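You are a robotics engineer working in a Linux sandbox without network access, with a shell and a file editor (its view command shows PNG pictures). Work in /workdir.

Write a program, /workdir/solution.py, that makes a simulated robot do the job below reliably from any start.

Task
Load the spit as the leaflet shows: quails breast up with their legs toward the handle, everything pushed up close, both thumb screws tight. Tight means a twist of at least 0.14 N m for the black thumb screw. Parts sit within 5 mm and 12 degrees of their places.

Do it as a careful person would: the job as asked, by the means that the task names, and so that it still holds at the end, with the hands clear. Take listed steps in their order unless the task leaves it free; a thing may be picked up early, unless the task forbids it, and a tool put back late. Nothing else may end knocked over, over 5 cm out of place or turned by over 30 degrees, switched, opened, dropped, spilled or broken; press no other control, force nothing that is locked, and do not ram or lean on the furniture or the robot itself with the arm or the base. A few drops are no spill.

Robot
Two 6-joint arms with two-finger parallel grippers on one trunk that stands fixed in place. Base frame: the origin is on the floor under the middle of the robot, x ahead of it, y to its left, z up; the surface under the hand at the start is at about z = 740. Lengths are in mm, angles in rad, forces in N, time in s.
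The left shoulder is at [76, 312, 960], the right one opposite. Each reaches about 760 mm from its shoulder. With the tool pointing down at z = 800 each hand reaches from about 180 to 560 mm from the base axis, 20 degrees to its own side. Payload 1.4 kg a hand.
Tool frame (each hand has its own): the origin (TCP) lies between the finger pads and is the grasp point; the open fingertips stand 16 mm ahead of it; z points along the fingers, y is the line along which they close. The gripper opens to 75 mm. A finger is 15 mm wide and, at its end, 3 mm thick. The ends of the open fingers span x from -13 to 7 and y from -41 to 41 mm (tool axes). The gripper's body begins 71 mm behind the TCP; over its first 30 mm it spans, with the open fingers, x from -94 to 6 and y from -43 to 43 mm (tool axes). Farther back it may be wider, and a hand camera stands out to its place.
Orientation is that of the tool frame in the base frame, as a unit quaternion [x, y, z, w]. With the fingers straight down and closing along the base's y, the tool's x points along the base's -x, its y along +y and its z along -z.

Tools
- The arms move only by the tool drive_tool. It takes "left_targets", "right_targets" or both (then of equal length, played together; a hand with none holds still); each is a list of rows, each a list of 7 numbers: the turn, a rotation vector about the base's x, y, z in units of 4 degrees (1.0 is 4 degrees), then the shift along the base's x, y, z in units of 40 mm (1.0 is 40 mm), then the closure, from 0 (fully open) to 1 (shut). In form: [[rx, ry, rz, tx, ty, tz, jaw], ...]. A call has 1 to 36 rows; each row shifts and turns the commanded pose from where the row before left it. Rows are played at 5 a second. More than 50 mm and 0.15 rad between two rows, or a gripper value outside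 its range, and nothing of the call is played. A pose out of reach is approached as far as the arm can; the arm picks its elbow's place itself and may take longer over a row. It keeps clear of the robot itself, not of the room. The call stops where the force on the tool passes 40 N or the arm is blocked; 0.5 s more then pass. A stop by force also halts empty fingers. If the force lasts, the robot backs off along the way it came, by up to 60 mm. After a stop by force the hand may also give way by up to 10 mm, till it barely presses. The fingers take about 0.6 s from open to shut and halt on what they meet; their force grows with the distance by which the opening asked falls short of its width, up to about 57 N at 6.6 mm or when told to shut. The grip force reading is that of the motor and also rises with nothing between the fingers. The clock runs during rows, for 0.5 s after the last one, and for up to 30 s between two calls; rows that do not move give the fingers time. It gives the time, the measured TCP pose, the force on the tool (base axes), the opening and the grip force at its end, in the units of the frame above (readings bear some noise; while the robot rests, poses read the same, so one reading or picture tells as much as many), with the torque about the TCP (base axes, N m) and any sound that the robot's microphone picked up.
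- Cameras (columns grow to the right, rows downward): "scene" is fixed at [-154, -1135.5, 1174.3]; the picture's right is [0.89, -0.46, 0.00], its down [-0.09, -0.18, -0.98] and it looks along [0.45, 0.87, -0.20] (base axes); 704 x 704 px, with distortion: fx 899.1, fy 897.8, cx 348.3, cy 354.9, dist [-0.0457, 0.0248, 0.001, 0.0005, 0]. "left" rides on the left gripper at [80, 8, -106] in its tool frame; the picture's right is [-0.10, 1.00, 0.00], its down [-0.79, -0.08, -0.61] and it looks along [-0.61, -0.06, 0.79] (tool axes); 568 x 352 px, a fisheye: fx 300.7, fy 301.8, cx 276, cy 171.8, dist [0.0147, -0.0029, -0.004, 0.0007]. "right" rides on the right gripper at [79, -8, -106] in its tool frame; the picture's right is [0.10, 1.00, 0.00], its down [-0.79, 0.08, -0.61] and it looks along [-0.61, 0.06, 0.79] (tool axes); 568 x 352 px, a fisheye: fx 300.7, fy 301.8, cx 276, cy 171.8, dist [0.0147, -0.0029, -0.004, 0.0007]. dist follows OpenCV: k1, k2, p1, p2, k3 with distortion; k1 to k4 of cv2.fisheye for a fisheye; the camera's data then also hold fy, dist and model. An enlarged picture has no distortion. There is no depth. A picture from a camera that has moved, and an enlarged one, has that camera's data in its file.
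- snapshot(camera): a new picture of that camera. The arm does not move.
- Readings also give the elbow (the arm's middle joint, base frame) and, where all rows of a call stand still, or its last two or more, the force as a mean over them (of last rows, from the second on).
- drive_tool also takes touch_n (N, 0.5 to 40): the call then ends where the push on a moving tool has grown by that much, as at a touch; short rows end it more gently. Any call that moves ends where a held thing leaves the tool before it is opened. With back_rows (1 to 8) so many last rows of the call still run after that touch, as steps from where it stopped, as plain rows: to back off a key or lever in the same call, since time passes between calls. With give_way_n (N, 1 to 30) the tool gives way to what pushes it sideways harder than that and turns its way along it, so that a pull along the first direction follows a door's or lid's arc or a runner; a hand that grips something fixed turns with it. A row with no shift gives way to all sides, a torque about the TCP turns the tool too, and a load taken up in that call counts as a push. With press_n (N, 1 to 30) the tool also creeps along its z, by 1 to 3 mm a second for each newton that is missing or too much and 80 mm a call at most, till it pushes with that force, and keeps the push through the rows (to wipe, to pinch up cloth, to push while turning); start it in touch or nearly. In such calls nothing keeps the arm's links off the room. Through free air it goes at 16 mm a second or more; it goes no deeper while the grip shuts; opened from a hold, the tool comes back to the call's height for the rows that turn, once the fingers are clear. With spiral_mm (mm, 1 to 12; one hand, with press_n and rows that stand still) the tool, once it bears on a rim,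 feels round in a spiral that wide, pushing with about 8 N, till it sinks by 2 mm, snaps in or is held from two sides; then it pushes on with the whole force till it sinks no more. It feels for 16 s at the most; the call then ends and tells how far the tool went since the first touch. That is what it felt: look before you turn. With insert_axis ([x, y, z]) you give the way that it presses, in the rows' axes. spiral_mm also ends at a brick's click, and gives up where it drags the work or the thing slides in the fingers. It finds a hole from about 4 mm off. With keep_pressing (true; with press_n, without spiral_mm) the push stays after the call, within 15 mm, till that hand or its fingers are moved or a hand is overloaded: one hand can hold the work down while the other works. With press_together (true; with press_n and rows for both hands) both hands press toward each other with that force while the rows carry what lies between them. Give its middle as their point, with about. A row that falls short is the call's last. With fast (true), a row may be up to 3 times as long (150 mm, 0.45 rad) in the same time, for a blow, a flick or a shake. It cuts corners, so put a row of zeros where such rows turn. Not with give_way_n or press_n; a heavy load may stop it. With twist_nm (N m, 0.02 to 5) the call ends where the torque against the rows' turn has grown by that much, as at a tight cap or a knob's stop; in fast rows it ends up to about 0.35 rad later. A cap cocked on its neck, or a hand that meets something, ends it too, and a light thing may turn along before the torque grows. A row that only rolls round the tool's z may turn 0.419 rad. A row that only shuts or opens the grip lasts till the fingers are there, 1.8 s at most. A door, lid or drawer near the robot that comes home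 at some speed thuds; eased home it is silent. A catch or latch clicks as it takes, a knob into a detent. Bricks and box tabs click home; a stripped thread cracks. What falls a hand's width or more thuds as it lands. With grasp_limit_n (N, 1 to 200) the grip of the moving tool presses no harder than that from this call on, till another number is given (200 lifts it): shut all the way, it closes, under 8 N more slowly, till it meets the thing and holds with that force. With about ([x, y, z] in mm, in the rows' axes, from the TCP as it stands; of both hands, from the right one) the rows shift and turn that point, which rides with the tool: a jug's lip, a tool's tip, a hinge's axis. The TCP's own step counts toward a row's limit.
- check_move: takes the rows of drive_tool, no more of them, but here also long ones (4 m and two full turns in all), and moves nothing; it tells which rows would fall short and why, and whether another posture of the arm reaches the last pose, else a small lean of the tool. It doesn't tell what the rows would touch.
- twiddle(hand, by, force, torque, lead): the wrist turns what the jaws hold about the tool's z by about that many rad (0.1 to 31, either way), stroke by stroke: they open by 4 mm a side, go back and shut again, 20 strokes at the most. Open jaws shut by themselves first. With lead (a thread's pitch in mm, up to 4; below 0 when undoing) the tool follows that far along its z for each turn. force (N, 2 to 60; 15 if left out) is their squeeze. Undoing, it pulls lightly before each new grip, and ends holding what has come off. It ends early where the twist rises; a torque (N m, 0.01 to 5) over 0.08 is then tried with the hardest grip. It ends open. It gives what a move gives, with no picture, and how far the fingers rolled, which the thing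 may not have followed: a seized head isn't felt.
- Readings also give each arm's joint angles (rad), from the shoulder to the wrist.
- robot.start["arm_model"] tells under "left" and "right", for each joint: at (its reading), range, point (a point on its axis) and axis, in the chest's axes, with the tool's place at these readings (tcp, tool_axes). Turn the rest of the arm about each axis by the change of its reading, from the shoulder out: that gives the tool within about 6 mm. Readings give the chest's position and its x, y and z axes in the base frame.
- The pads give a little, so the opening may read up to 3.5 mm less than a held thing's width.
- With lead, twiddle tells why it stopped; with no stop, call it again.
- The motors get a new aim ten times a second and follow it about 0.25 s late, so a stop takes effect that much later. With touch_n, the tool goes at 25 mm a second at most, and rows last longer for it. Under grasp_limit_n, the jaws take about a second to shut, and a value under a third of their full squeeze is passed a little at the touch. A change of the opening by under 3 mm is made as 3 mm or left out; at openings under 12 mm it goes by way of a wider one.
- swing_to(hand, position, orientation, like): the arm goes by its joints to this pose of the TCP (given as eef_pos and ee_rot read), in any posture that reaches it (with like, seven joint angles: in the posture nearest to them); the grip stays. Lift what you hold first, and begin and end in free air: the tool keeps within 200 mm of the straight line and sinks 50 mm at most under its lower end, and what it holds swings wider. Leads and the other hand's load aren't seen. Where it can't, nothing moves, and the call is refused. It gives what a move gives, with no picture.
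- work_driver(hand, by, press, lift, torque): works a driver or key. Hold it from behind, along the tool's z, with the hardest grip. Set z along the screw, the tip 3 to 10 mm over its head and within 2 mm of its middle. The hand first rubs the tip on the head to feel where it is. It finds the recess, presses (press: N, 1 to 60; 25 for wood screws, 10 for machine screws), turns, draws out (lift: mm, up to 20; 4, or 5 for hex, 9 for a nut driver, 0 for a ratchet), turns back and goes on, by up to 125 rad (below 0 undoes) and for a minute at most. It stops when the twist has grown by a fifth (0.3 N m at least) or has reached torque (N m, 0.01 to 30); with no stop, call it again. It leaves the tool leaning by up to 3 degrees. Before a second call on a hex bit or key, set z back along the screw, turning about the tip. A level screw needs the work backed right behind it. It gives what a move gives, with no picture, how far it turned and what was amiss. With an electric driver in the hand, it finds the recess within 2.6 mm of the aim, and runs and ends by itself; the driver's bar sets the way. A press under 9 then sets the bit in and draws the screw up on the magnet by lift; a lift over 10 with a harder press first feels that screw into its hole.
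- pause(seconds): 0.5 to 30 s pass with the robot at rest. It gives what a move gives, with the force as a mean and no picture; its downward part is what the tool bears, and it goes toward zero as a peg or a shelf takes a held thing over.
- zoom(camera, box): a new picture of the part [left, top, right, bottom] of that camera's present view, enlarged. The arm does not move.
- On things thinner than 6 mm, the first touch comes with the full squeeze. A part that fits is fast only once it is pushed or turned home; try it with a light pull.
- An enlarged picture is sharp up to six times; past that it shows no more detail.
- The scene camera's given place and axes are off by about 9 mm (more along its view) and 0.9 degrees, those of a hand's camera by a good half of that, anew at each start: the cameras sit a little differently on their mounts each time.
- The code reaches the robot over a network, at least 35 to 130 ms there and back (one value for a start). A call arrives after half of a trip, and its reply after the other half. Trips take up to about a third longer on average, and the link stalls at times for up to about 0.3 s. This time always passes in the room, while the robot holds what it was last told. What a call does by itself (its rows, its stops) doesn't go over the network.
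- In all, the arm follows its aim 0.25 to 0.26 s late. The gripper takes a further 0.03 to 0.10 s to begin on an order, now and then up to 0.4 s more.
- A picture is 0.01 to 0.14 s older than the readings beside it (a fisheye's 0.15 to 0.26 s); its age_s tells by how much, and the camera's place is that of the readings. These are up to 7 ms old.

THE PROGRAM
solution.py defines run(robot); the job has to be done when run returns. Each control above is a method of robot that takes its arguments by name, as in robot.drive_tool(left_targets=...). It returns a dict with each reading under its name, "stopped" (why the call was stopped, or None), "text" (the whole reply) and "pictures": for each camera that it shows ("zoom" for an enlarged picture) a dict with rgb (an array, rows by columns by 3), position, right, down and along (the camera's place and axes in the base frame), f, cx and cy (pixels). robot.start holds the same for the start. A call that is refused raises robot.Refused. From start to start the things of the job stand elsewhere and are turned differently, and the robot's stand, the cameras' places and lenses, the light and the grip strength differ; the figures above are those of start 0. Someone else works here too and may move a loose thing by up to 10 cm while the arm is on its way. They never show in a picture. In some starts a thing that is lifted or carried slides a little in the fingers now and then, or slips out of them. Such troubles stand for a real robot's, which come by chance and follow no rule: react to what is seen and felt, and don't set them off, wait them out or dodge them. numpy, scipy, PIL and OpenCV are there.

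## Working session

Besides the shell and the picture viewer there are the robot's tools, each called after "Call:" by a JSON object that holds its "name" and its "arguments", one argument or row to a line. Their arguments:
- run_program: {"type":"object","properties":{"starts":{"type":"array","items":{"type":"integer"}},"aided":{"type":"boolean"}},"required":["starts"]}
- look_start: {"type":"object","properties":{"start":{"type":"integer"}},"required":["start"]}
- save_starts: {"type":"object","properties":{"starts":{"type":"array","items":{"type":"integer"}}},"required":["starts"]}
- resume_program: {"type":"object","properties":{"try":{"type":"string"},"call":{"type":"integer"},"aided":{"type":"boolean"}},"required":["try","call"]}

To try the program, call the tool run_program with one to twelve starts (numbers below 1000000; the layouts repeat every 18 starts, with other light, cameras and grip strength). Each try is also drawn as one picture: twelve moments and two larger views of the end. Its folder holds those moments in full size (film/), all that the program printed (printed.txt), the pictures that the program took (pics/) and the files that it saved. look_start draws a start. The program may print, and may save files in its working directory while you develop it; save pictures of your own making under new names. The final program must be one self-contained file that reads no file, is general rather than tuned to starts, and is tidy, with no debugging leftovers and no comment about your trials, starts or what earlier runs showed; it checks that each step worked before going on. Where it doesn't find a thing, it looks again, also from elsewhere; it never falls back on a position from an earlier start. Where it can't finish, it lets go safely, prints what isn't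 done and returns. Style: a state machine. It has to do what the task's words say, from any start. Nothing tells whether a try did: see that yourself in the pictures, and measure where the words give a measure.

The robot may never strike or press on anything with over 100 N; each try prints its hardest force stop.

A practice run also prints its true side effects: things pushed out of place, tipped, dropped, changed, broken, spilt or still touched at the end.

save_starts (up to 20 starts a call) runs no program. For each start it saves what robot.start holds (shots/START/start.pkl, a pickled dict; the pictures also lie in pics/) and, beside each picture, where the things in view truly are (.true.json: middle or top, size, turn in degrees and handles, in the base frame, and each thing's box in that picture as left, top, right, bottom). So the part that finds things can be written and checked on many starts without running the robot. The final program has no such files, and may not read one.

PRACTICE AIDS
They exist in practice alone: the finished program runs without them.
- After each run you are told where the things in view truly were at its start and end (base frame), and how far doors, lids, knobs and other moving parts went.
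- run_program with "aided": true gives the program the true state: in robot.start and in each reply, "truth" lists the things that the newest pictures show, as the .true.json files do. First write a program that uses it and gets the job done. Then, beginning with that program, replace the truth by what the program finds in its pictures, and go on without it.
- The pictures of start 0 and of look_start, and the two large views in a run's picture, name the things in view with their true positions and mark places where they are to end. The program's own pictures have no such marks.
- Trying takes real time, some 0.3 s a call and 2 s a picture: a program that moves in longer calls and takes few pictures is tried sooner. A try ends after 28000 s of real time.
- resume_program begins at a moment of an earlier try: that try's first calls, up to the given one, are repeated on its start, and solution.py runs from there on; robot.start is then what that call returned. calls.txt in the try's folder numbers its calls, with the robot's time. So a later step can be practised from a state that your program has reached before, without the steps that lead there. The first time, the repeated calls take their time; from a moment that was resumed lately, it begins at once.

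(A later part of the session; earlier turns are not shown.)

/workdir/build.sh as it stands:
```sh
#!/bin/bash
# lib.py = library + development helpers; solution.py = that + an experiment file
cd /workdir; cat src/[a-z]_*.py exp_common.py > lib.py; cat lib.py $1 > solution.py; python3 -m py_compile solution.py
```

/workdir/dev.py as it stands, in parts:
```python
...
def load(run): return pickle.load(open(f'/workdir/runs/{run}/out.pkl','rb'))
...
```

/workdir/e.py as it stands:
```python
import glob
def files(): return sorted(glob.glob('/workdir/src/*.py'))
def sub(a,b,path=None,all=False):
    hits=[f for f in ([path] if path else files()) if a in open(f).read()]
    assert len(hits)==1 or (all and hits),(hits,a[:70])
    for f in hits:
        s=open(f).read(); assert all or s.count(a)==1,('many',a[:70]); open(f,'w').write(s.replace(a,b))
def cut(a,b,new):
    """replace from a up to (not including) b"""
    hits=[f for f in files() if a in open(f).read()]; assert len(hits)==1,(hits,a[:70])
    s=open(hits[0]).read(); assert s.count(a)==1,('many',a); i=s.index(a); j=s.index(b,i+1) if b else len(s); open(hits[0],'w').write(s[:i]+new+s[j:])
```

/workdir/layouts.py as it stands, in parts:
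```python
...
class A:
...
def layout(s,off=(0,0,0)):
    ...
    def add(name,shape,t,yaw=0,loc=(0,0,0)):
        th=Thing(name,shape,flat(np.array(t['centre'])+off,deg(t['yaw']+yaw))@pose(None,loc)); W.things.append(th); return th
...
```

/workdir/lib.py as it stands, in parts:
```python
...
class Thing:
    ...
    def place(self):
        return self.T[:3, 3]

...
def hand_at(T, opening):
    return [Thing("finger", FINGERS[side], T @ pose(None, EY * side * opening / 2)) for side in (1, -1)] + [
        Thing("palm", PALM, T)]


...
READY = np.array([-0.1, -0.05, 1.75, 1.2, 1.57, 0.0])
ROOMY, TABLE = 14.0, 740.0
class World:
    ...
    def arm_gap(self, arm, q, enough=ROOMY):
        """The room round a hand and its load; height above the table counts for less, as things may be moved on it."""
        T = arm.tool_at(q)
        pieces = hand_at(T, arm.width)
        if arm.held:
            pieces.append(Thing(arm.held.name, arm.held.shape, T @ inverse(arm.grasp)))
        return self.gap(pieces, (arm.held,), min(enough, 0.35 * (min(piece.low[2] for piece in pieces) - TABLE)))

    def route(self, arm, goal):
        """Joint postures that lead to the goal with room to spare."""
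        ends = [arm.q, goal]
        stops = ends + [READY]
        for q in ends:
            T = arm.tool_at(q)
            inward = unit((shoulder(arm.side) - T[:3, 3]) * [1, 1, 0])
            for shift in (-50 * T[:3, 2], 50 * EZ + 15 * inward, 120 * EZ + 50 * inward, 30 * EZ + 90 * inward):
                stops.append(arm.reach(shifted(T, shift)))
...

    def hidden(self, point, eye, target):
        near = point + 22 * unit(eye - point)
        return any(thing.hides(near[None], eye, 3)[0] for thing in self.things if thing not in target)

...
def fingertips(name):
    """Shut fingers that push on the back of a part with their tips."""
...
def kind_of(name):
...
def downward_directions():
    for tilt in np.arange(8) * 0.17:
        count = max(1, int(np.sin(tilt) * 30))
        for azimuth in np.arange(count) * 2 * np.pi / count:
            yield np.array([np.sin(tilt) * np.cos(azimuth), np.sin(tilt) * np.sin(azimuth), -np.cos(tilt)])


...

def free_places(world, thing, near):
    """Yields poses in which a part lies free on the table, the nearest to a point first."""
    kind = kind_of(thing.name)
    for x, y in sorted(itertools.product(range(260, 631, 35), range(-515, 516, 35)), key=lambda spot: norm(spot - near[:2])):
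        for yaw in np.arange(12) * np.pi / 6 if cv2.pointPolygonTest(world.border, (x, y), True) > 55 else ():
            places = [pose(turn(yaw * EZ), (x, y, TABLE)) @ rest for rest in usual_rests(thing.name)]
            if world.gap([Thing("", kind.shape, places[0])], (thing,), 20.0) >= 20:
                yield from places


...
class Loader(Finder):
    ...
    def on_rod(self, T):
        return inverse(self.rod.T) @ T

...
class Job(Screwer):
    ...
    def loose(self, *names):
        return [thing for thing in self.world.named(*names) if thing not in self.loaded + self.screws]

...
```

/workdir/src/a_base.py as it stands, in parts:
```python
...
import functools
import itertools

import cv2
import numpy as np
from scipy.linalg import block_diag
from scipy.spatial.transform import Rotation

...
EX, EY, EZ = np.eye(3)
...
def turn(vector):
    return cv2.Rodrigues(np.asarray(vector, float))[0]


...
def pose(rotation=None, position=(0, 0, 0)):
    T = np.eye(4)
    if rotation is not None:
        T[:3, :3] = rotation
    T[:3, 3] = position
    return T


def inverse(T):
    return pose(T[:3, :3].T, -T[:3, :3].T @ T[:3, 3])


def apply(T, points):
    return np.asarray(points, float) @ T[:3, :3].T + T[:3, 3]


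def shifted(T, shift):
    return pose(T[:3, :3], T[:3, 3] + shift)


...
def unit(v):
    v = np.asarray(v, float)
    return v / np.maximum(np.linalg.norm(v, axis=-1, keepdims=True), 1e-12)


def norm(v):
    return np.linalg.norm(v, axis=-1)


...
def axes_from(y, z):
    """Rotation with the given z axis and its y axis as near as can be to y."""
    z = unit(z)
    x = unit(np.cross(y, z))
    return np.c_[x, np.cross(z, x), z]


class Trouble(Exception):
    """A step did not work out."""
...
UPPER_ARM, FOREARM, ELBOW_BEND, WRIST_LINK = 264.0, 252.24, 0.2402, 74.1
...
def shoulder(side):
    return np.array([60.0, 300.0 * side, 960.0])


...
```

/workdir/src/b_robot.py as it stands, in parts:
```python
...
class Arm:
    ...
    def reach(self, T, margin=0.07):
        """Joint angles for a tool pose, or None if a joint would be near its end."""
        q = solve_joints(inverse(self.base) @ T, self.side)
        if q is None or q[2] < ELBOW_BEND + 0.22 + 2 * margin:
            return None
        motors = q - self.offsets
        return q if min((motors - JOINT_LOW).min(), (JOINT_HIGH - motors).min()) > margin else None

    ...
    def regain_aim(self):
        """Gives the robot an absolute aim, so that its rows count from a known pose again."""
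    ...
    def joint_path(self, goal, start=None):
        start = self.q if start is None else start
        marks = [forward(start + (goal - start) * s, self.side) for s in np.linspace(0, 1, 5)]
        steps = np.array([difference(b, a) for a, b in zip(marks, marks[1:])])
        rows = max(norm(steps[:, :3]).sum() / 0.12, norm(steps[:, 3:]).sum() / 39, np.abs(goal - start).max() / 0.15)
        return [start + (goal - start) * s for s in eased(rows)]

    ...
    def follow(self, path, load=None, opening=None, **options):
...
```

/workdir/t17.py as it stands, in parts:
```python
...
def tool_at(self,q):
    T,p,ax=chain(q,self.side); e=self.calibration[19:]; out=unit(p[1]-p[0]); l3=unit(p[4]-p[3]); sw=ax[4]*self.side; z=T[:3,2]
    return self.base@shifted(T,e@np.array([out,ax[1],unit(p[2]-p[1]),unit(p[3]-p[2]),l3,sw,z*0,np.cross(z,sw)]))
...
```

```bash
cd /workdir; python3 - <<'EOF'
from e import *
sub('import itertools\n\nimport cv2','import heapq\nimport itertools\n\nimport cv2')
sub('from scipy.spatial.transform import Rotation','from scipy.sparse.csgraph import dijkstra\nfrom scipy.spatial.transform import Rotation')
cut('    def route(self, arm, goal):','    def hidden(self','''    def escape(self, arm, q):
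        """Postures, a small step apart, that lead from q out to where there is room."""
        start, first = arm.tool_at(q), self.arm_gap(arm, q)
        out = unit(unit((shoulder(arm.side) - start[:3, 3]) * [1, 1, 0]) + EZ - 2 * start[:3, 2])
        sizes = np.repeat([0.08, 9.0], 3)
        moves = np.r_[np.diag(sizes), -np.diag(sizes), [np.r_[0, 0, 0, 9 * way] for way in (out, -start[:3, 2])]]
        queue, seen, best = [(0.0, 0, np.zeros(6), [q], first)], set(), (first, [q])
        for _ in range(120):
            if not queue or best[0] >= ROOMY:
                break
            _, _, offset, way, gap = heapq.heappop(queue)
            best = max(best, (gap, way), key=lambda entry: entry[0])
            for move in offset + moves if gap < ROOMY else ():
                cell = tuple(np.rint(1.5 * move / sizes))
                q = None if cell in seen else arm.reach(pose(turn(move[:3]) @ start[:3, :3], start[:3, 3] + move[3:]), 0.03)
                seen.add(cell)
                room = -np.inf if q is None else self.arm_gap(arm, q)
                if room > min(first, 3.0) - 1.5:
                    heapq.heappush(queue, (0.1 * len(way) - room - 0.07 * move[3:] @ out, len(seen), move, way + [q], room))
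        return best[1]

    def stopovers(self, arm, ends):
        """Postures by way of which an arm may go between two ends, each after its penalty."""
        chance = np.random.default_rng(0)
        yield 0, READY
        for q in ends:
            T = arm.tool_at(q)
            inward = unit((shoulder(arm.side) - T[:3, 3]) * [1, 1, 0])
            for shift in (-50 * T[:3, 2], 50 * EZ + 15 * inward, 120 * EZ + 50 * inward, 30 * EZ + 90 * inward, 70 * inward):
                yield 0, arm.reach(shifted(T, shift))
            for _ in range(16):
                shift = chance.normal(40 * (EZ + inward), 50)
                yield 250, arm.reach(pose(turn(chance.normal(0, 0.25, 3)) @ T[:3, :3], T[:3, 3] + shift))

    def route(self, arm, goal):
        """Joint postures, one for each row, that lead to the goal with room to spare."""
        out, back = self.escape(arm, arm.q), self.escape(arm, goal)
        stops = [(0, out[-1]), (0, back[-1])] + [stop for stop in self.stopovers(arm, (out[-1], back[-1])) if stop[1] is not None]
        penalties, stops = (np.array(column) for column in zip(*stops))
        lengths = norm((stops[:, None] - stops) * [500, 500, 400, 250, 200, 110])

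        @functools.cache
        def room(a, b):
            least = ROOMY
            for share in sorted(np.linspace(0, 1, int(lengths[a, b] / 20) + 2), key=lambda share: share * 5.1 % 1):
                least = self.arm_gap(arm, stops[a] + (stops[b] - stops[a]) * share, least) if least > 0.5 * most - 1 else least
            return least

        most = min(self.arm_gap(arm, q) for q in stops[:2])
        for needed in (most - 2, 0.5 * most - 1):
            costs = lengths + 60 + penalties
            while (towards := dijkstra(costs.T, indices=1, return_predecessors=True)[1])[0] >= 0:
                way = [0]
                while way[-1] != 1:
                    way.append(towards[way[-1]])
                blocked = next((leg for leg in zip(way, way[1:]) if room(*sorted(leg)) <= needed), None)
                if not blocked:
                    middle = [q for a, b in zip(way, way[1:]) for q in arm.joint_path(stops[b], start=stops[a])]
                    return out[1:] + middle + back[-2::-1]
                costs[blocked] = costs[blocked[::-1]] = np.inf
        raise Trouble("no clear way for the %s arm" % arm.name)

    def travel(self, arm, goal):
        for _ in range(3):
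            arm.follow(self.route(arm, goal))
            if arm.in_step:
                return
            arm.regain_aim()
        raise Trouble("the %s arm does not get to where it is sent" % arm.name)

''')
sub('''def free_places(world, thing, near):''','''def ways_to_drag(world, arms, thing, outward):
    """Yields cost, arm, tool pose and shift for dragging a part outward along the table, under the shut fingertips."""
    points, options = apply(thing.T, thing.shape.points), []
    tips = np.array([(x, y, 16) for x in (-5, 6.5) for y in (-3, 3)])
    for middle in {tuple(hold.middle) for hold in kind_of(thing.name).holds}:
        spot = apply(thing.T, middle)
        spot[2] = points[norm((points - spot)[:, :2]) < 12 - 6 * bool(middle[1]), 2].max(initial=spot[2])
        for z, spin in itertools.product(downward_directions(), np.arange(18) * np.pi / 9):
            R = turn(spin * z) @ axes_from(EY, z)
            ends = tips @ R.T
            edge = np.r_[ends.mean(0)[:2] - 5 * z[:2], ends[:, 2].min()]
            options.append((0.03 * norm(spot - thing.place) - z @ outward * -0.5, pose(R, spot - edge)))
    for cost, tool in sorted(options, key=lambda option: option[0]):
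        able = [arm for arm in arms if arm.reach(tool, 0.12) is not None]
        if not able or min(piece.low[2] for piece in hand_at(tool, 0)) < TABLE + 8:
            continue
        gap = world.gap(hand_at(shifted(tool, 7 * EZ), 0) + hand_at(shifted(tool, -5 * EZ), 0), (thing,), 8.0)
        for angle, length in itertools.product((0, 0.4, -0.4, 0.8, -0.8, 1.2, -1.2, 1.5, -1.5), (90, 60, 35)) if gap > 3 else ():
            shift = length * turn(angle * EZ) @ outward
            able_too = [arm for arm in able if arm.reach(shifted(tool, shift), 0.1) is not None]
            if able_too and all(world.gap(hand_at(shifted(tool, share * shift), 0) +
                                          [Thing("", thing.shape, shifted(thing.T, share * shift))], (thing,), 4.0) > 3
                                for share in np.linspace(1, 0, length // 12, endpoint=False)):
                yield cost + 0.3 * (8 - gap) - 0.04 * shift @ outward, able_too[0], tool, shift
                break


def free_places(world, thing, near):''')
EOF
./build.sh exp9.py; cat > t12.py <<'EOF'
from layouts import *
for s in map(int,sys.argv[1:]):
    j0=layout(s); job=Job.__new__(Job); job.__dict__.update(j0.__dict__); job.screws=[]
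    for t in job.loose('end fork','double fork','handle'):
        st,d,_=job.on_rod(t.T)[:3,3]
        if d<-35 or d>70 or st<0 or st>450: continue
        t0=time.time(); ds=sorted(itertools.islice(ways_to_drag(job.world,job.arms,t,-job.rod.T[:3,1]),20),key=lambda k:k[0])
        o=''
        if ds:
            c,arm,tool,sh=ds[0]; q=arm.reach(tool)
            o='c%.1f %s at %s z%s shift %s gap %.1f elbow %.2f'%(c,arm.name,apply(inverse(t.T)@tool,(0,0,16)),tool[:3,2]*10,sh,job.world.gap(hand_at(tool,0),(t,)),q[2]-ELBOW_BEND)
        print(s,'%-12s'%t.name,'s%4.0f d%4.0f'%(st,d),t.place[:2],len(ds),o,'t%.1f'%(time.time()-t0),flush=True)
EOF
time python3 t12.py 2 3 4 5 6 8 9 10 11 12 13 14 16 17; head -c 700 shots/5/000_right.true.json
```

```text
2 end fork     s 203 d -35 [555.5  87.4] 20 c-3.4 left at [ 1.1  4.7 26.4] z[ 9.3  0.  -3.7] shift [-90.  -0.   0.] gap 14.0 elbow 1.70 t2.9
3 end fork     s  52 d  29 [569.2 187.9] 9 c0.6 left at [22.7 -1.5 13.4] z[ 2.7  2.  -9.4] shift [ -2.5 -34.9   0. ] gap 9.6 elbow 0.57 t11.1
4 double fork  s 159 d  51 [541. 231.] 20 c-0.7 left at [-2.1 -0.9 13.4] z[ 2.7  2.  -9.4] shift [-21.7 -55.9   0. ] gap 14.0 elbow 0.99 t5.8
5 double fork  s 354 d  12 [ 552. -114.] 20 c-2.5 right at [ 4.3 -0.1 14.3] z[ 8.5 -0.  -5.2] shift [-60.  -0.   0.] gap 13.2 elbow 1.73 t4.1
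6 double fork  s 309 d -22 [468. -19.] 20 c-3.7 right at [-0.3  4.2 14.3] z[ 8.5 -0.  -5.2] shift [-90.  -0.   0.] gap 13.4 elbow 1.69 t4.0
8 double fork  s 107 d  -6 [534. 233.] 20 c-1.4 left at [-1.6  4.2 16. ] z[ 8.5 -0.  -5.2] shift [-35.  -0.   0.] gap 9.9 elbow 2.11 t4.5
8 handle       s 385 d -22 [518. -45.] 20 c-2.4 left at [ 2.4 -3.3 17.4] z[ 7.5 -0.  -6.6] shift [-60.  -0.   0.] gap 14.0 elbow 1.04 t2.4
9 double fork  s 127 d  43 [583.  13.] 20 c-1.6 left at [30.  -7.3  4.3] z[ 7.5 -0.  -6.6] shift [-60.  -0.   0.] gap 8.8 elbow 1.16 t11.1
10 double fork  s 432 d  52 [ 592. -192.] 20 c-3.6 right at [-0.3  4.3 13.9] z[ 6.2  5.8 -5.2] shift [-90.  -0.   0.] gap 12.8 elbow 1.48 t5.0
11 double fork  s  47 d  12 [552. 243.] 20 c-3.7 left at [-4.7  0.8 15.7] z[ 8.3  4.2 -3.7] shift [-90.  -0.   0.] gap 14.0 elbow 2.05 t3.7
12 double fork  s 333 d -31 [609.   7.] 20 c-2.4 left at [ 0.6 -4.1 16.2] z[ 7.5  0.  -6.6] shift [-60.  -0.   0.] gap 14.0 elbow 0.82 t4.3
13 double fork  s 195 d  35 [625. 145.] 20 c-3.0 left at [-21.4   6.1   5.5] z[ 8.3 -2.1 -5.2] shift [-82.9  35.    0. ] gap 11.9 elbow 1.64 t7.9
14 end fork     s 228 d  41 [631.2  11.5] 20 c-3.2 left at [25.5  5.8  5.6] z[ 9.   2.1 -3.7] shift [-90.  -0.   0.] gap 14.0 elbow 1.41 t6.0
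14 double fork  s 136 d  45 [635. 104.] 20 c-3.3 left at [18.4 -8.3  4.6] z[ 8.5  0.  -5.2] shift [-90.  -0.   0.] gap 5.6 elbow 1.44 t8.2
16 double fork  s 116 d  41 [581. 174.] 20 c-3.0 left at [21.1  6.3  4.6] z[ 8.5 -0.  -5.2] shift [-90.  -0.   0.] gap 3.8 elbow 1.99 t6.9
16 double fork  s 305 d  45 [585. -15.] 14 c-0.2 right at [-30.3 -13.4   4.4] z[ 3.1  5.4 -7.8] shift [-32.6 -83.9   0. ] gap 10.7 elbow 0.59 t13.7
17 end fork     s 193 d  16 [606.2  -3.1] 20 c-3.4 left at [ 3.9  2.6 24.5] z[ 9.3  0.  -3.7] shift [-90.  -0.   0.] gap 11.9 elbow 1.12 t2.5
17 handle       s 336 d  44 [ 634. -146.] 8 c-0.1 right at [-34.5  -3.3  17. ] z[ 3.7  8.5 -3.7] shift [-32.6 -83.9   0. ] gap 8.0 elbow 0.54 t4.8
real	1m50.169s
user	1m49.396s
sys	0m0.200s
head: cannot open 'shots/5/000_right.true.json' for reading: No such file or directory
```

```bash
cd /workdir; head -c 900 shots/5/pics/000_right.true.json; echo; python3 - <<'EOF'
import pickle
for s in range(18):
    d=pickle.load(open(f'/workdir/shots/{s}/start.pkl','rb')); print(s,d['left_eef_pos'],end='; ')
EOF
grep -n "def ways_to_drag" -A3 src/h_plans.py; grep -n "def escape" src/f_world.py
```

```text
{"time_s": 0.0, "things": [{"name": "brass spit bearing", "centre": [366.0, 430.0, 755.0], "size": [24.0, 30.0, 30.0], "yaw": 179.0, "tilt": 0, "foot_top_z": [740.0, 770.0], "box": [538, 120, 557, 139]}, {"name": "end fork", "centre": [300.0, 4.0, 756.0], "size": [57.0, 28.0, 32.0], "yaw": -139.0, "tilt": 0, "foot_top_z": [740.0, 772.0], "box": [377, 32, 413, 82]}, {"name": "raw quail", "centre": [346.0, -128.0, 771.0], "size": [94.0, 58.0, 54.0], "yaw": -87.0, "tilt": 0, "foot_top_z": [744.0, 798.0], "box": [254, 56, 334, 106]}, {"name": "double fork", "centre": [552.0, -114.0, 751.0], "size": [84.0, 28.0, 22.0], "yaw":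 11.0, "tilt": 0, "foot_top_z": [740.0, 762.0], "box": [275, 170, 292, 204]}, {"name": "raw quail", "centre": [343.0, -254.0, 771.0], "size": [94.0, 58.0, 54.0], "yaw": -96.0, "tilt": 0, "foot_top_z": [744.0, 798.0], "box": [148, 47, 231, 102]}, {"name": "double fork", "c
0 [248.3, 483.6, 1010.1]; 1 [290.1, 418.7, 1009.4]; 2 [265.7, 457.6, 1010.6]; 3 [290.6, 410.6, 1009.8]; 4 [247.5, 479.0, 1010.8]; 5 [289.2, 425.9, 1011.7]; 6 [303.5, 134.8, 1014.2]; 7 [273.7, 456.1, 1011.0]; 8 [298.5, 155.8, 1012.8]; 9 [308.0, 303.0, 1009.7]; 10 [272.8, 440.9, 1009.6]; 11 [282.5, 424.5, 1011.2]; 12 [270.3, 446.4, 1010.1]; 13 [259.7, 461.7, 1011.2]; 14 [293.0, 410.8, 1013.1]; 15 [295.4, 159.8, 1012.6]; 16 [275.2, 447.1, 1010.9]; 17 [279.7, 427.4, 1010.4]; 85:def ways_to_drag(world, arms, thing, outward):
86-    """Yields cost, arm, tool pose and shift for dragging a part outward along the table, under the shut fingertips."""
87-    points, options = apply(thing.T, thing.shape.points), []
88-    tips = np.array([(x, y, 16) for x in (-5, 6.5) for y in (-3, 3)])
65:    def escape(self, arm, q):
```

```bash
cd /workdir && wc -l src/*.py exp_common.py exp9.py && cat src/a_base.py src/b_robot.py
```

```text
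   174 src/a_base.py
   367 src/b_robot.py
   153 src/c_calib.py
   162 src/d_shapes.py
   138 src/e_fit.py
   165 src/f_world.py
   149 src/g_parts.py
   144 src/h_plans.py
   125 src/i_hands.py
   268 src/j_scan.py
   262 src/k_rod.py
   130 src/l_screws.py
   262 src/m_job.py
   111 exp_common.py
    27 exp9.py
  2637 total
"""Loads a quail spit with a two-armed robot, as the leaflet shows."""
import collections
import contextlib
import copy
import functools
import heapq
import itertools

import cv2
import numpy as np
from scipy.linalg import block_diag
from scipy.sparse.csgraph import dijkstra
from scipy.spatial.transform import Rotation

# ---------------------------------------------------------------------------
# Geometry helpers (mm, rad; poses are 4 x 4 matrices)
# ---------------------------------------------------------------------------
EX, EY, EZ = np.eye(3)
deg = np.radians


def turn(vector):
    return cv2.Rodrigues(np.asarray(vector, float))[0]


def turn_vector(matrix):
    return Rotation.from_matrix(matrix).as_rotvec()


def pose(rotation=None, position=(0, 0, 0)):
    T = np.eye(4)
    if rotation is not None:
        T[:3, :3] = rotation
    T[:3, 3] = position
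    return T


def inverse(T):
    return pose(T[:3, :3].T, -T[:3, :3].T @ T[:3, 3])


def apply(T, points):
    return np.asarray(points, float) @ T[:3, :3].T + T[:3, 3]


def shifted(T, shift):
    return pose(T[:3, :3], T[:3, 3] + shift)


def turned(T, vector, about):
    """T turned by a rotation vector about a point, both in the base frame."""
    R = turn(vector)
    return pose(R @ T[:3, :3], about + R @ (T[:3, 3] - about))


def difference(A, B):
    """Rotation vector and shift that lead from pose B to pose A."""
    return np.r_[turn_vector(A[:3, :3] @ B[:3, :3].T), A[:3, 3] - B[:3, 3]]


def between(A, B, share):
    d = difference(B, A) * share
    return pose(turn(d[:3]) @ A[:3, :3], A[:3, 3] + d[3:])


def unit(v):
    v = np.asarray(v, float)
    return v / np.maximum(np.linalg.norm(v, axis=-1, keepdims=True), 1e-12)


def norm(v):
    return np.linalg.norm(v, axis=-1)


def skew(v):
    return np.cross(np.eye(3), v[..., None, :])


def axes_from(y, z):
    """Rotation with the given z axis and its y axis as near as can be to y."""
    z = unit(z)
    x = unit(np.cross(y, z))
    return np.c_[x, np.cross(z, x), z]


class Trouble(Exception):
    """A step did not work out."""


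class Missing(Trouble):
    """A part is not where it was thought to be."""


class Dropped(Missing):
    """A part has left the fingers."""


class Stuck(Exception):
    """There is no point in trying on."""


# ---------------------------------------------------------------------------
# Arm kinematics (side: +1 left, -1 right)
# ---------------------------------------------------------------------------
JOINT_LOW = np.array([-2.583, -1.536, 0.035, -1.536, 0.035, -2.059])
JOINT_HIGH = np.array([3.019, 2.059, 3.054, 1.536, 3.107, 2.059])
UPPER_ARM, FOREARM, ELBOW_BEND, WRIST_LINK = 264.0, 252.24, 0.2402, 74.1
WRIST_TO_TCP = np.array([44.0, 0.0, 166.3])
BORNE = np.array([1.2, 1.0, 0.45, 0.95]) * (np.arange(4) >= np.array([[4], [0], [1], [2], [3], [4]]))  # kg on each joint


def shoulder(side):
    return np.array([60.0, 300.0 * side, 960.0])


def chain(q, side):
    """Tool pose, and a point on each joint's axis with that axis."""
    out = np.array([np.cos(q[0]), -side * np.sin(q[0]), 0.0])
    across = np.array([-out[1], out[0], 0.0])

    def link(angle):
        return out * np.sin(angle) + EZ * np.cos(angle)

    pitch = q[1] + q[2] + q[3]
    p0 = shoulder(side)
    p1 = p0 + 20 * out
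    p2 = p1 + UPPER_ARM * link(q[1])
    p3 = p2 + FOREARM * link(q[1] + q[2] - ELBOW_BEND)
    p4 = p3 + WRIST_LINK * link(pitch)
    swing = link(pitch - np.pi / 2)
    R = np.array([-swing, across, link(pitch)]).T
    R = turn(swing * side * (q[4] - np.pi / 2)) @ R @ turn(-side * q[5] * EZ)
    axes = np.array([-side * EZ, across, across, across, side * swing, -side * R[:, 2]])
    return pose(R, p4 + R @ WRIST_TO_TCP), np.array([p0, p1, p2, p3, p4, p4]), axes


def forward(q, side):
    return chain(q, side)[0]


def jacobian(q, side):
    """Rows: turn (rad) and shift (mm) of the tool for each joint."""
    T, points, axes = chain(q, side)
    return np.r_[axes.T, np.cross(axes, T[:3, 3] - points).T]


def solve_joints(T, side):
    """Joint angles for a tool pose, or None beyond the arm's length."""
    R = T[:3, :3]
    wrist = T[:3, 3] - R @ WRIST_TO_TCP - shoulder(side)
    heading = np.arctan2(wrist[1], wrist[0])
    out = np.array([np.cos(heading), np.sin(heading), 0.0])
    z = R[:, 2]
    pitch = np.arctan2(z @ out, z[2]) % (2 * np.pi)
    swing = EZ * np.sin(pitch) - out * np.cos(pitch)
    u = wrist @ out - 20 - WRIST_LINK * np.sin(pitch)
    v = wrist[2] - WRIST_LINK * np.cos(pitch)
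    c = (u * u + v * v - UPPER_ARM ** 2 - FOREARM ** 2) / (2 * UPPER_ARM * FOREARM)
    if abs(c) > 1:
        return None
    elbow = np.arccos(c)
    lean = np.arctan2(u, v) - np.arctan2(FOREARM * np.sin(elbow), UPPER_ARM + FOREARM * c)
    sideways = np.clip(z[1] * out[0] - z[0] * out[1], -1, 1)
    return np.array([-side * heading, lean, elbow + ELBOW_BEND, pitch - lean - elbow - ELBOW_BEND,
                     np.pi / 2 + side * np.arcsin(sideways),
                     -side * np.arctan2(swing @ R[:, 1], -swing @ R[:, 0])])


def gravity_load(q, side):
    """The torque (N m) that the arm's own weight puts on each joint."""
    T, points, axes = chain(q, side)
    centres = np.r_[(points[1:4] + points[2:5]) / 2, [points[4] + 65 * T[:3, 2]]]
    levers = (centres[:, :2] - points[:, None, :2]) * BORNE[..., None]
    return (axes[:, 1::-1] * [1, -1] * levers.sum(1)).sum(1) * 9.8e-3

# ---------------------------------------------------------------------------
# Cameras
# ---------------------------------------------------------------------------
class View:
    """A picture with the calibrated pose of its camera."""

    def __init__(self, picture, T):
        self.rgb = picture["rgb"]
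        self.T = T
        self.focal = np.array([picture["f"], picture.get("fy", picture["f"])], float)
        self.centre = np.array([picture["cx"], picture["cy"]], float)
        self.dist = picture["dist"] if picture.get("model") == "fisheye" else None
        self.size = np.array(self.rgb.shape[1::-1])
        self.blind = np.zeros(self.rgb.shape[:2], bool)
        self.screens = []

    @property
    def eye(self):
        return self.T[:3, 3]

    def scale(self, point):
        """Pixels to a millimetre at a point."""
        return self.focal[0] / norm(point - self.eye)

    def slopes(self, blur):
        """Change of log brightness over one blur width: along columns and rows, for each colour."""
        return self._slopes(2 ** (round(2 * np.log2(blur)) / 2))

    @functools.lru_cache(maxsize=10)
    def _slopes(self, blur):
        smooth = cv2.GaussianBlur(np.log(self.rgb.astype(np.float32) + 25), (0, 0), blur)
        return np.concatenate([cv2.Sobel(smooth, -1, *way, ksize=1, scale=blur / 2) for way in ((1, 0), (0, 1))], 2)

    def _fisheye(self, angle):
        return 1 + sum(k * angle ** (2 * i + 2) for i, k in enumerate(self.dist))

    def project(self, points):
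        local = (np.asarray(points, float) - self.eye) @ self.T[:3, :3]
        if self.dist is None:
            scale = 1 / np.maximum(local[..., 2], 1e-3)
        else:
            radius = np.maximum(norm(local[..., :2]), 1e-9)
            angle = np.minimum(np.arctan2(radius, local[..., 2]), 1.5)
            scale = angle * self._fisheye(angle) / radius
        return local[..., :2] * scale[..., None] * self.focal + self.centre

    def local_rays(self, pixels):
        xy = (np.asarray(pixels, float) - self.centre) / self.focal
        if self.dist is None:
            return unit(np.concatenate([xy, np.ones_like(xy[..., :1])], -1))
        radius = angle = np.maximum(norm(xy), 1e-9)
        for _ in range(5):
            angle = radius / self._fisheye(angle)
        return np.concatenate([xy * (np.sin(angle) / radius)[..., None], np.cos(angle)[..., None]], -1)

    def rays(self, pixels):
        return self.local_rays(pixels) @ self.T[:3, :3].T

    def on_level(self, pixels, z):
        rays = self.rays(pixels)
        return self.eye + rays * ((z - self.eye[2]) / np.minimum(rays[..., 2], -1e-3))[..., None]

    def cover(self, things, above=0.0, border=1.2):
        """Marks the part of the picture that things take up as blind, but for pieces that are not above a height."""
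        mask = self.blind.astype(np.uint8)
        for thing in things:
            for corners in thing.shape.pieces:
                corners = apply(thing.T, corners)
                if ((corners - self.eye) @ self.T[:3, 2]).min() > 10 and corners[:, 2].max() > above:
                    hull = cv2.convexHull(np.clip(self.project(corners), -9000, 9000).astype(np.int32))
                    cv2.fillConvexPoly(mask, hull, 1)
                    cv2.polylines(mask, [hull], True, 1, 1 + int(2 * border * self.scale(thing.place)))
        self.blind = mask > 0

    def shows(self, pixels, border=2):
        """Which pixels lie in the picture and are not hidden by the hand."""
        inside = ((pixels >= border) & (pixels < self.size - 1 - border)).all(-1)
        index = np.where(inside[..., None], np.rint(pixels), 0).astype(int)
        return inside & ~self.blind[index[..., 1], index[..., 0]]


def camera_pose(picture):
    axes = np.array([picture["right"], picture["down"], picture["along"]], float).T
    return pose(Rotation.from_matrix(axes).as_matrix(), picture["position"])


# ---------------------------------------------------------------------------
# Arms: soft joints with friction and backlash, driven through Cartesian rows
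# ---------------------------------------------------------------------------
FRICTION_LAG = np.array([0.010, 0.023, 0.020, 0.021, 0.018, 0.013])
BACKLASH = deg([0.19, 0.07, 0.0, 0.04, 0.09, 0.08])
STIFFNESS = np.array([75.0, 75.0, 75.0, 10.0, 10.0, 10.0])
GIVE = deg([0.0, 0.07, 0.045, 0.5, 0.55, 0.0])
FULL_OPENING = 75.0


class Arm:
    """One arm. Its poses and joint angles are the true ones, after calibration."""

    def __init__(self, robot, name, side):
        self.robot, self.name, self.side = robot, name, side
        self.motors = np.delete(robot.start["arm_model"][name]["at"], 2)
        self.command = forward(self.motors, side)
        self.aim = self.motors.copy()
        self.wide_picture = robot.start["pictures"][name]
        self.nominal_mount = inverse(self.command) @ camera_pose(self.wide_picture)
        self.set_calibration(np.zeros(19))
        self.play = np.zeros(6)
        self.lag = np.array([FRICTION_LAG, -FRICTION_LAG])
        self.way, self.taut, self.strain = np.zeros(6), np.zeros(6), np.zeros(6)
        self.opening = self.width = FULL_OPENING
        self.torque = np.zeros(3)
        self.stopped, self.in_step, self.rested = None, True, False
        self.held, self.grasp, self.held_width, self.unladen_lag = None, None, 0.0, self.lag.copy()

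    def set_calibration(self, values):
        """Six joint offsets, the camera's mount, the shoulder's pose and the amount of backlash."""
        self.calibration, self.offsets, self.slack = values, values[:6], 1 + values[18]
        self.mount = self.nominal_mount @ pose(turn(values[6:9]), values[9:12])
        self.base = shifted(turned(np.eye(4), values[12:15], shoulder(self.side)), values[15:18])

    def joints_for(self, motors, play):
        q = motors + self.offsets + play * self.slack
        return q + GIVE * gravity_load(q, self.side)

    def motors_for(self, q):
        return q - self.offsets - GIVE * gravity_load(q - GIVE * gravity_load(q, self.side), self.side)

    def tool_at(self, q):
        return self.base @ forward(q, self.side)

    @property
    def q(self):
        return self.joints_for(self.motors, self.play)

    @property
    def tool(self):
        return self.tool_at(self.q)

    @property
    def held_pose(self):
        return self.tool @ inverse(self.grasp)

    def reach(self, T, margin=0.07):
        """Joint angles for a tool pose, or None if a joint would be near its end."""
        q = solve_joints(inverse(self.base) @ T, self.side)
        if q is None or q[2] < ELBOW_BEND + 0.22 + 2 * margin:
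            return None
        motors = q - self.offsets
        return q if min((motors - JOINT_LOW).min(), (JOINT_HIGH - motors).min()) > margin else None

    # -- readings
    def read(self, reply):
        motors = np.delete(reply[self.name + "_joint angles"], 2)
        self.play = np.clip(self.play - (motors - self.motors), -BACKLASH, BACKLASH)
        self.motors = motors
        self.width, self.torque = reply[self.name + "_width"], np.array(reply[self.name + "_torque"])
        self.stopped, self.rested = reply["stopped"], False

    def rest(self):
        """The joints creep on for a moment after a move, and pictures lag."""
        if not self.rested:
            self.read(self.robot.pause(seconds=0.5))
            self.rested = True

    def lose_aim(self, reason):
        """After a stop the robot aims at where the arm stands; that is known only roughly until the next swing."""
        self.stopped, self.in_step = reason, False
        self.aim, self.taut, self.strain = self.motors.copy(), np.zeros(6), np.zeros(6)
        self.command = forward(self.aim, self.side)

    def regain_aim(self):
        """Gives the robot an absolute aim, so that its rows count from a known pose again."""
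        self.aim, self.taut = np.clip(self.motors, JOINT_LOW + 0.03, JOINT_HIGH - 0.03), np.zeros(6)
        self.command = forward(self.aim, self.side)
        try:
            self.read(self.robot.swing_to(hand=self.name, position=self.command[:3, 3].tolist(),
                                          orientation=Rotation.from_matrix(self.command[:3, :3]).as_quat().tolist(),
                                          like=np.insert(self.aim, 2, 0).tolist()))
            self.in_step = True
        except self.robot.Refused:
            pass

    def snapshot(self):
        self.rest()
        return self._view(self.robot.snapshot(camera=self.name)["pictures"][self.name])

    def zoom(self, point, size):
        """Enlarged picture of about so many mm round a point."""
        self.rest()
        wide = View(self.wide_picture, self.tool @ self.mount)
        half = np.clip(wide.focal[0] * size / 2 / norm(point - wide.eye), 40, wide.size[1] / 2 - 1)
        middle = np.clip(wide.project(point), half, wide.size - half - 0.01)
        box = [float(v) for v in np.r_[middle - half, middle + half]]
        return self._view(self.robot.zoom(camera=self.name, box=box)["pictures"]["zoom"])

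    def _view(self, picture):
        view = View(picture, self.tool @ self.mount)
        view.cover(hand_at(self.tool, self.width))
        return view

    # -- rows
    def aims_along(self, path, load=None):
        """Motor aims that make the joints follow a path in spite of their friction and backlash.

        load is the torque (N m) and force (N) that the tool is to exert by the end of the path."""
        aims = []
        previous = start = self.q
        lead = self.aim - self.strain - self.motors - self.play * self.slack
        first_strain, self.strain = self.strain, np.zeros(6)
        if load is not None:
            self.strain = jacobian(path[-1], self.side).T @ (load * [1, 1, 1, 1e-3, 1e-3, 1e-3]) / STIFFNESS
        for i, q in enumerate(path):
            moves = np.abs(q - previous) > 0.0011
            self.way = np.where(moves, np.sign(q - previous), self.way)
            self.taut = np.where((self.way == self.taut) & (np.abs(q - start) < 0.15), self.taut, 0)
            lag = np.where(self.way > 0, self.lag[0], self.lag[1]) - 0.003 * self.way * (self.taut == 0)
            lead = np.where(moves, lag + self.way * BACKLASH * self.slack, lead)
            previous = np.where(moves, q, previous)
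            strain = first_strain + (self.strain - first_strain) * (i + 1) / len(path)
            aims.append(self.motors_for(previous) + lead + strain)
        return aims

    def rows_to(self, aims, openings):
        """Rows of drive_tool that lead through the motor aims."""
        rows = []
        for aim, opening in zip(aims, openings):
            aim = np.clip(aim, JOINT_LOW + 0.01, JOINT_HIGH - 0.01)
            aim[2] = max(aim[2], ELBOW_BEND + 0.12)
            size = difference(forward(aim, self.side), self.command)
            count = int(max(norm(size[:3]) / 0.135, norm(size[3:]) / 45)) + 1
            for share in np.arange(1, count + 1) / count:
                T = forward(self.aim + (aim - self.aim) * share, self.side)
                step = difference(T, self.command)
                closure = float(np.clip(1 - opening / FULL_OPENING, 0, 1))
                rows.append([*map(float, step[:3] / deg(4)), *map(float, step[3:] / 40), closure])
                self.command = T
            self.aim, self.opening = aim, opening
        return rows

    def learn_lag(self, before):
        """Notes how far each joint stays behind its aim after a move in free air."""
        lead, step = self.aim - self.motors, self.motors - before
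        usual = np.array([FRICTION_LAG, -FRICTION_LAG])
        for j in np.flatnonzero(self.way):
            side = 0 if self.way[j] > 0 else 1
            if step[j] * self.way[j] > 0.001:
                self.lag[side, j], self.taut[j] = lead[j], self.way[j]
            elif (lead[j] - self.lag[side, j]) * self.way[j] > -0.002:
                self.lag[side, j], self.taut[j] = lead[j] + 0.0005 * self.way[j], self.way[j]
        self.lag = np.clip(self.lag, usual - 0.02, usual + 0.02)

    # -- paths
    def joint_path(self, goal, start=None):
        start = self.q if start is None else start
        marks = [forward(start + (goal - start) * s, self.side) for s in np.linspace(0, 1, 5)]
        steps = np.array([difference(b, a) for a, b in zip(marks, marks[1:])])
        rows = max(norm(steps[:, :3]).sum() / 0.12, norm(steps[:, 3:]).sum() / 39, np.abs(goal - start).max() / 0.15)
        return [start + (goal - start) * s for s in eased(rows)]

    def straight_path(self, goal, step=12.0, start=None):
        start = self.tool if start is None else start
        d = difference(goal, start)
        rows = max(norm(d[3:]) / step, norm(d[:3]) * 200 / step)
        path = [self.reach(between(start, goal, s), 0.02) for s in eased(rows)]
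        if any(q is None for q in path):
            raise Trouble("a straight move leaves the reach of the %s arm" % self.name)
        return path

    # -- moves
    def follow(self, path, load=None, opening=None, **options):
        opening = self.opening if opening is None else opening
        before = self.motors
        aims = self.aims_along(path, load)
        drive({self: self.rows_to(aims + aims[-1:], itertools.repeat(opening))}, **options)
        if load is None and not self.stopped:
            self.learn_lag(before)
        if self.held and self.stopped:
            self.read(self.robot.pause(seconds=1.0) | {"stopped": self.stopped})
        if self.held and self.width < 0.6 * self.held_width:
            thing, self.held = self.held, None
            thing.put(self.held_pose)
            raise Dropped("the %s has slipped out of the %s hand" % (thing.name, self.name))

    def settle(self, goal, tolerance=1.0, tries=6, loose=()):
        """Works the tool onto a pose, moving as few joints as will do, since each one sticks and slips.

        Along the directions in loose the place matters little. Returns the miss that is left."""
        weights = np.diag([90.0, 90.0, 90.0, 1.0, 1.0, 1.0])
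        for direction in loose:
            weights[3:, 3:] -= 0.75 * np.outer(direction, direction)
        for attempt in range(tries + 1):
            miss = weights @ difference(goal, self.tool)
            if norm(miss) < tolerance or attempt == tries:
                return norm(miss)
            effects = weights @ jacobian(self.q, self.side)
            options = []
            for chosen in itertools.product((0, 1), repeat=6):
                step = np.linalg.lstsq(effects * chosen, miss, rcond=1e-6)[0]
                scatter = np.where(np.sign(step) == self.taut, 0.0018, 0.003) + np.maximum(0.004 - np.abs(step), 0)
                options.append((norm(miss - effects @ step) ** 2 + ((effects * chosen * scatter) ** 2).sum(), step))
            self.follow([self.q + min(options[1:], key=lambda option: option[0])[1]])

    def glide(self, goal, step=12.0, **options):
        self.follow(self.straight_path(goal, step), **options)

    def slide(self, start, direction, distance, limit, step=10.0, free=0.0):
        """Moves the tool along a line from the pose start, pushing with at most limit N. Returns how far it got.

        Up to the distance free nothing is expected in the way."""
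        force, stuck = 0.0, False
        done = (self.tool[:3, 3] - start[:3, 3]) @ direction
        while done < distance - 1.2:
            ahead = min(done + (3 if stuck else np.clip(free - done, step, 70)), distance)
            self.follow(self.straight_path(shifted(start, ahead * direction), np.clip((ahead - done) / 3, 5, 20)),
                        load=np.r_[0, 0, 0, force * direction])
            before, done = done, (self.tool[:3, 3] - start[:3, 3]) @ direction
            stuck = done - before < 0.3 * (ahead - before)
            if not self.in_step:
                self.regain_aim()
                break
            if stuck and force >= limit:
                break
            force = np.clip(force + (0.5 * limit if stuck else 0.15 * (ahead - done)), 0, limit)
        if force > 1:
            self.follow([self.q], load=np.zeros(6))
        return done

    def relax(self):
        """Takes the strain out of the joints, so that the hand stays put when it lets go."""
        self.strain, self.taut = np.zeros(6), np.zeros(6)
        drive({self: self.rows_to([self.motors + np.clip(self.lag.mean(0), -0.008, 0.008)], [self.opening])})

    def withdraw(self, shift):
        """Moves the tool by as much of a shift as the arm can reach."""
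        for share in np.linspace(1, 0.1, 10):
            if self.reach(shifted(self.tool, share * shift), 0.03) is not None:
                return self.glide(shifted(self.tool, share * shift), 8)

    def set_fingers(self, opening, **options):
        drive({self: self.rows_to([self.aim], [opening])}, **options)


def eased(rows):
    """Shares of a way, one for each row, that start and end gently."""
    count = int(np.ceil(rows)) + (2 if rows > 2 else 0)
    speed = np.minimum(1, np.minimum(np.arange(1, count + 1), np.arange(count, 0, -1) - 0.4) / 2.2)
    return np.cumsum(speed) / speed.sum() if count > 1 else np.ones(1)


def drive(rows_of, **options):
    """Plays rows for one arm or both."""
    count = max(map(len, rows_of.values()))
    padded = {arm: rows + [[0.0] * 6 + rows[-1][6:]] * (count - len(rows)) for arm, rows in rows_of.items()}
    robot = next(iter(rows_of)).robot
    for first in range(0, count, 36):
        reply = robot.drive_tool(**{arm.name + "_targets": rows[first:first + 36] for arm, rows in padded.items()},
                                 **options)
        for arm in rows_of:
            arm.read(reply)
        if reply["stopped"] or any("out of reach" in key for key in reply):
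            for arm in rows_of:
                arm.lose_aim(reply["stopped"] or "out of reach")
            break
    return reply
```

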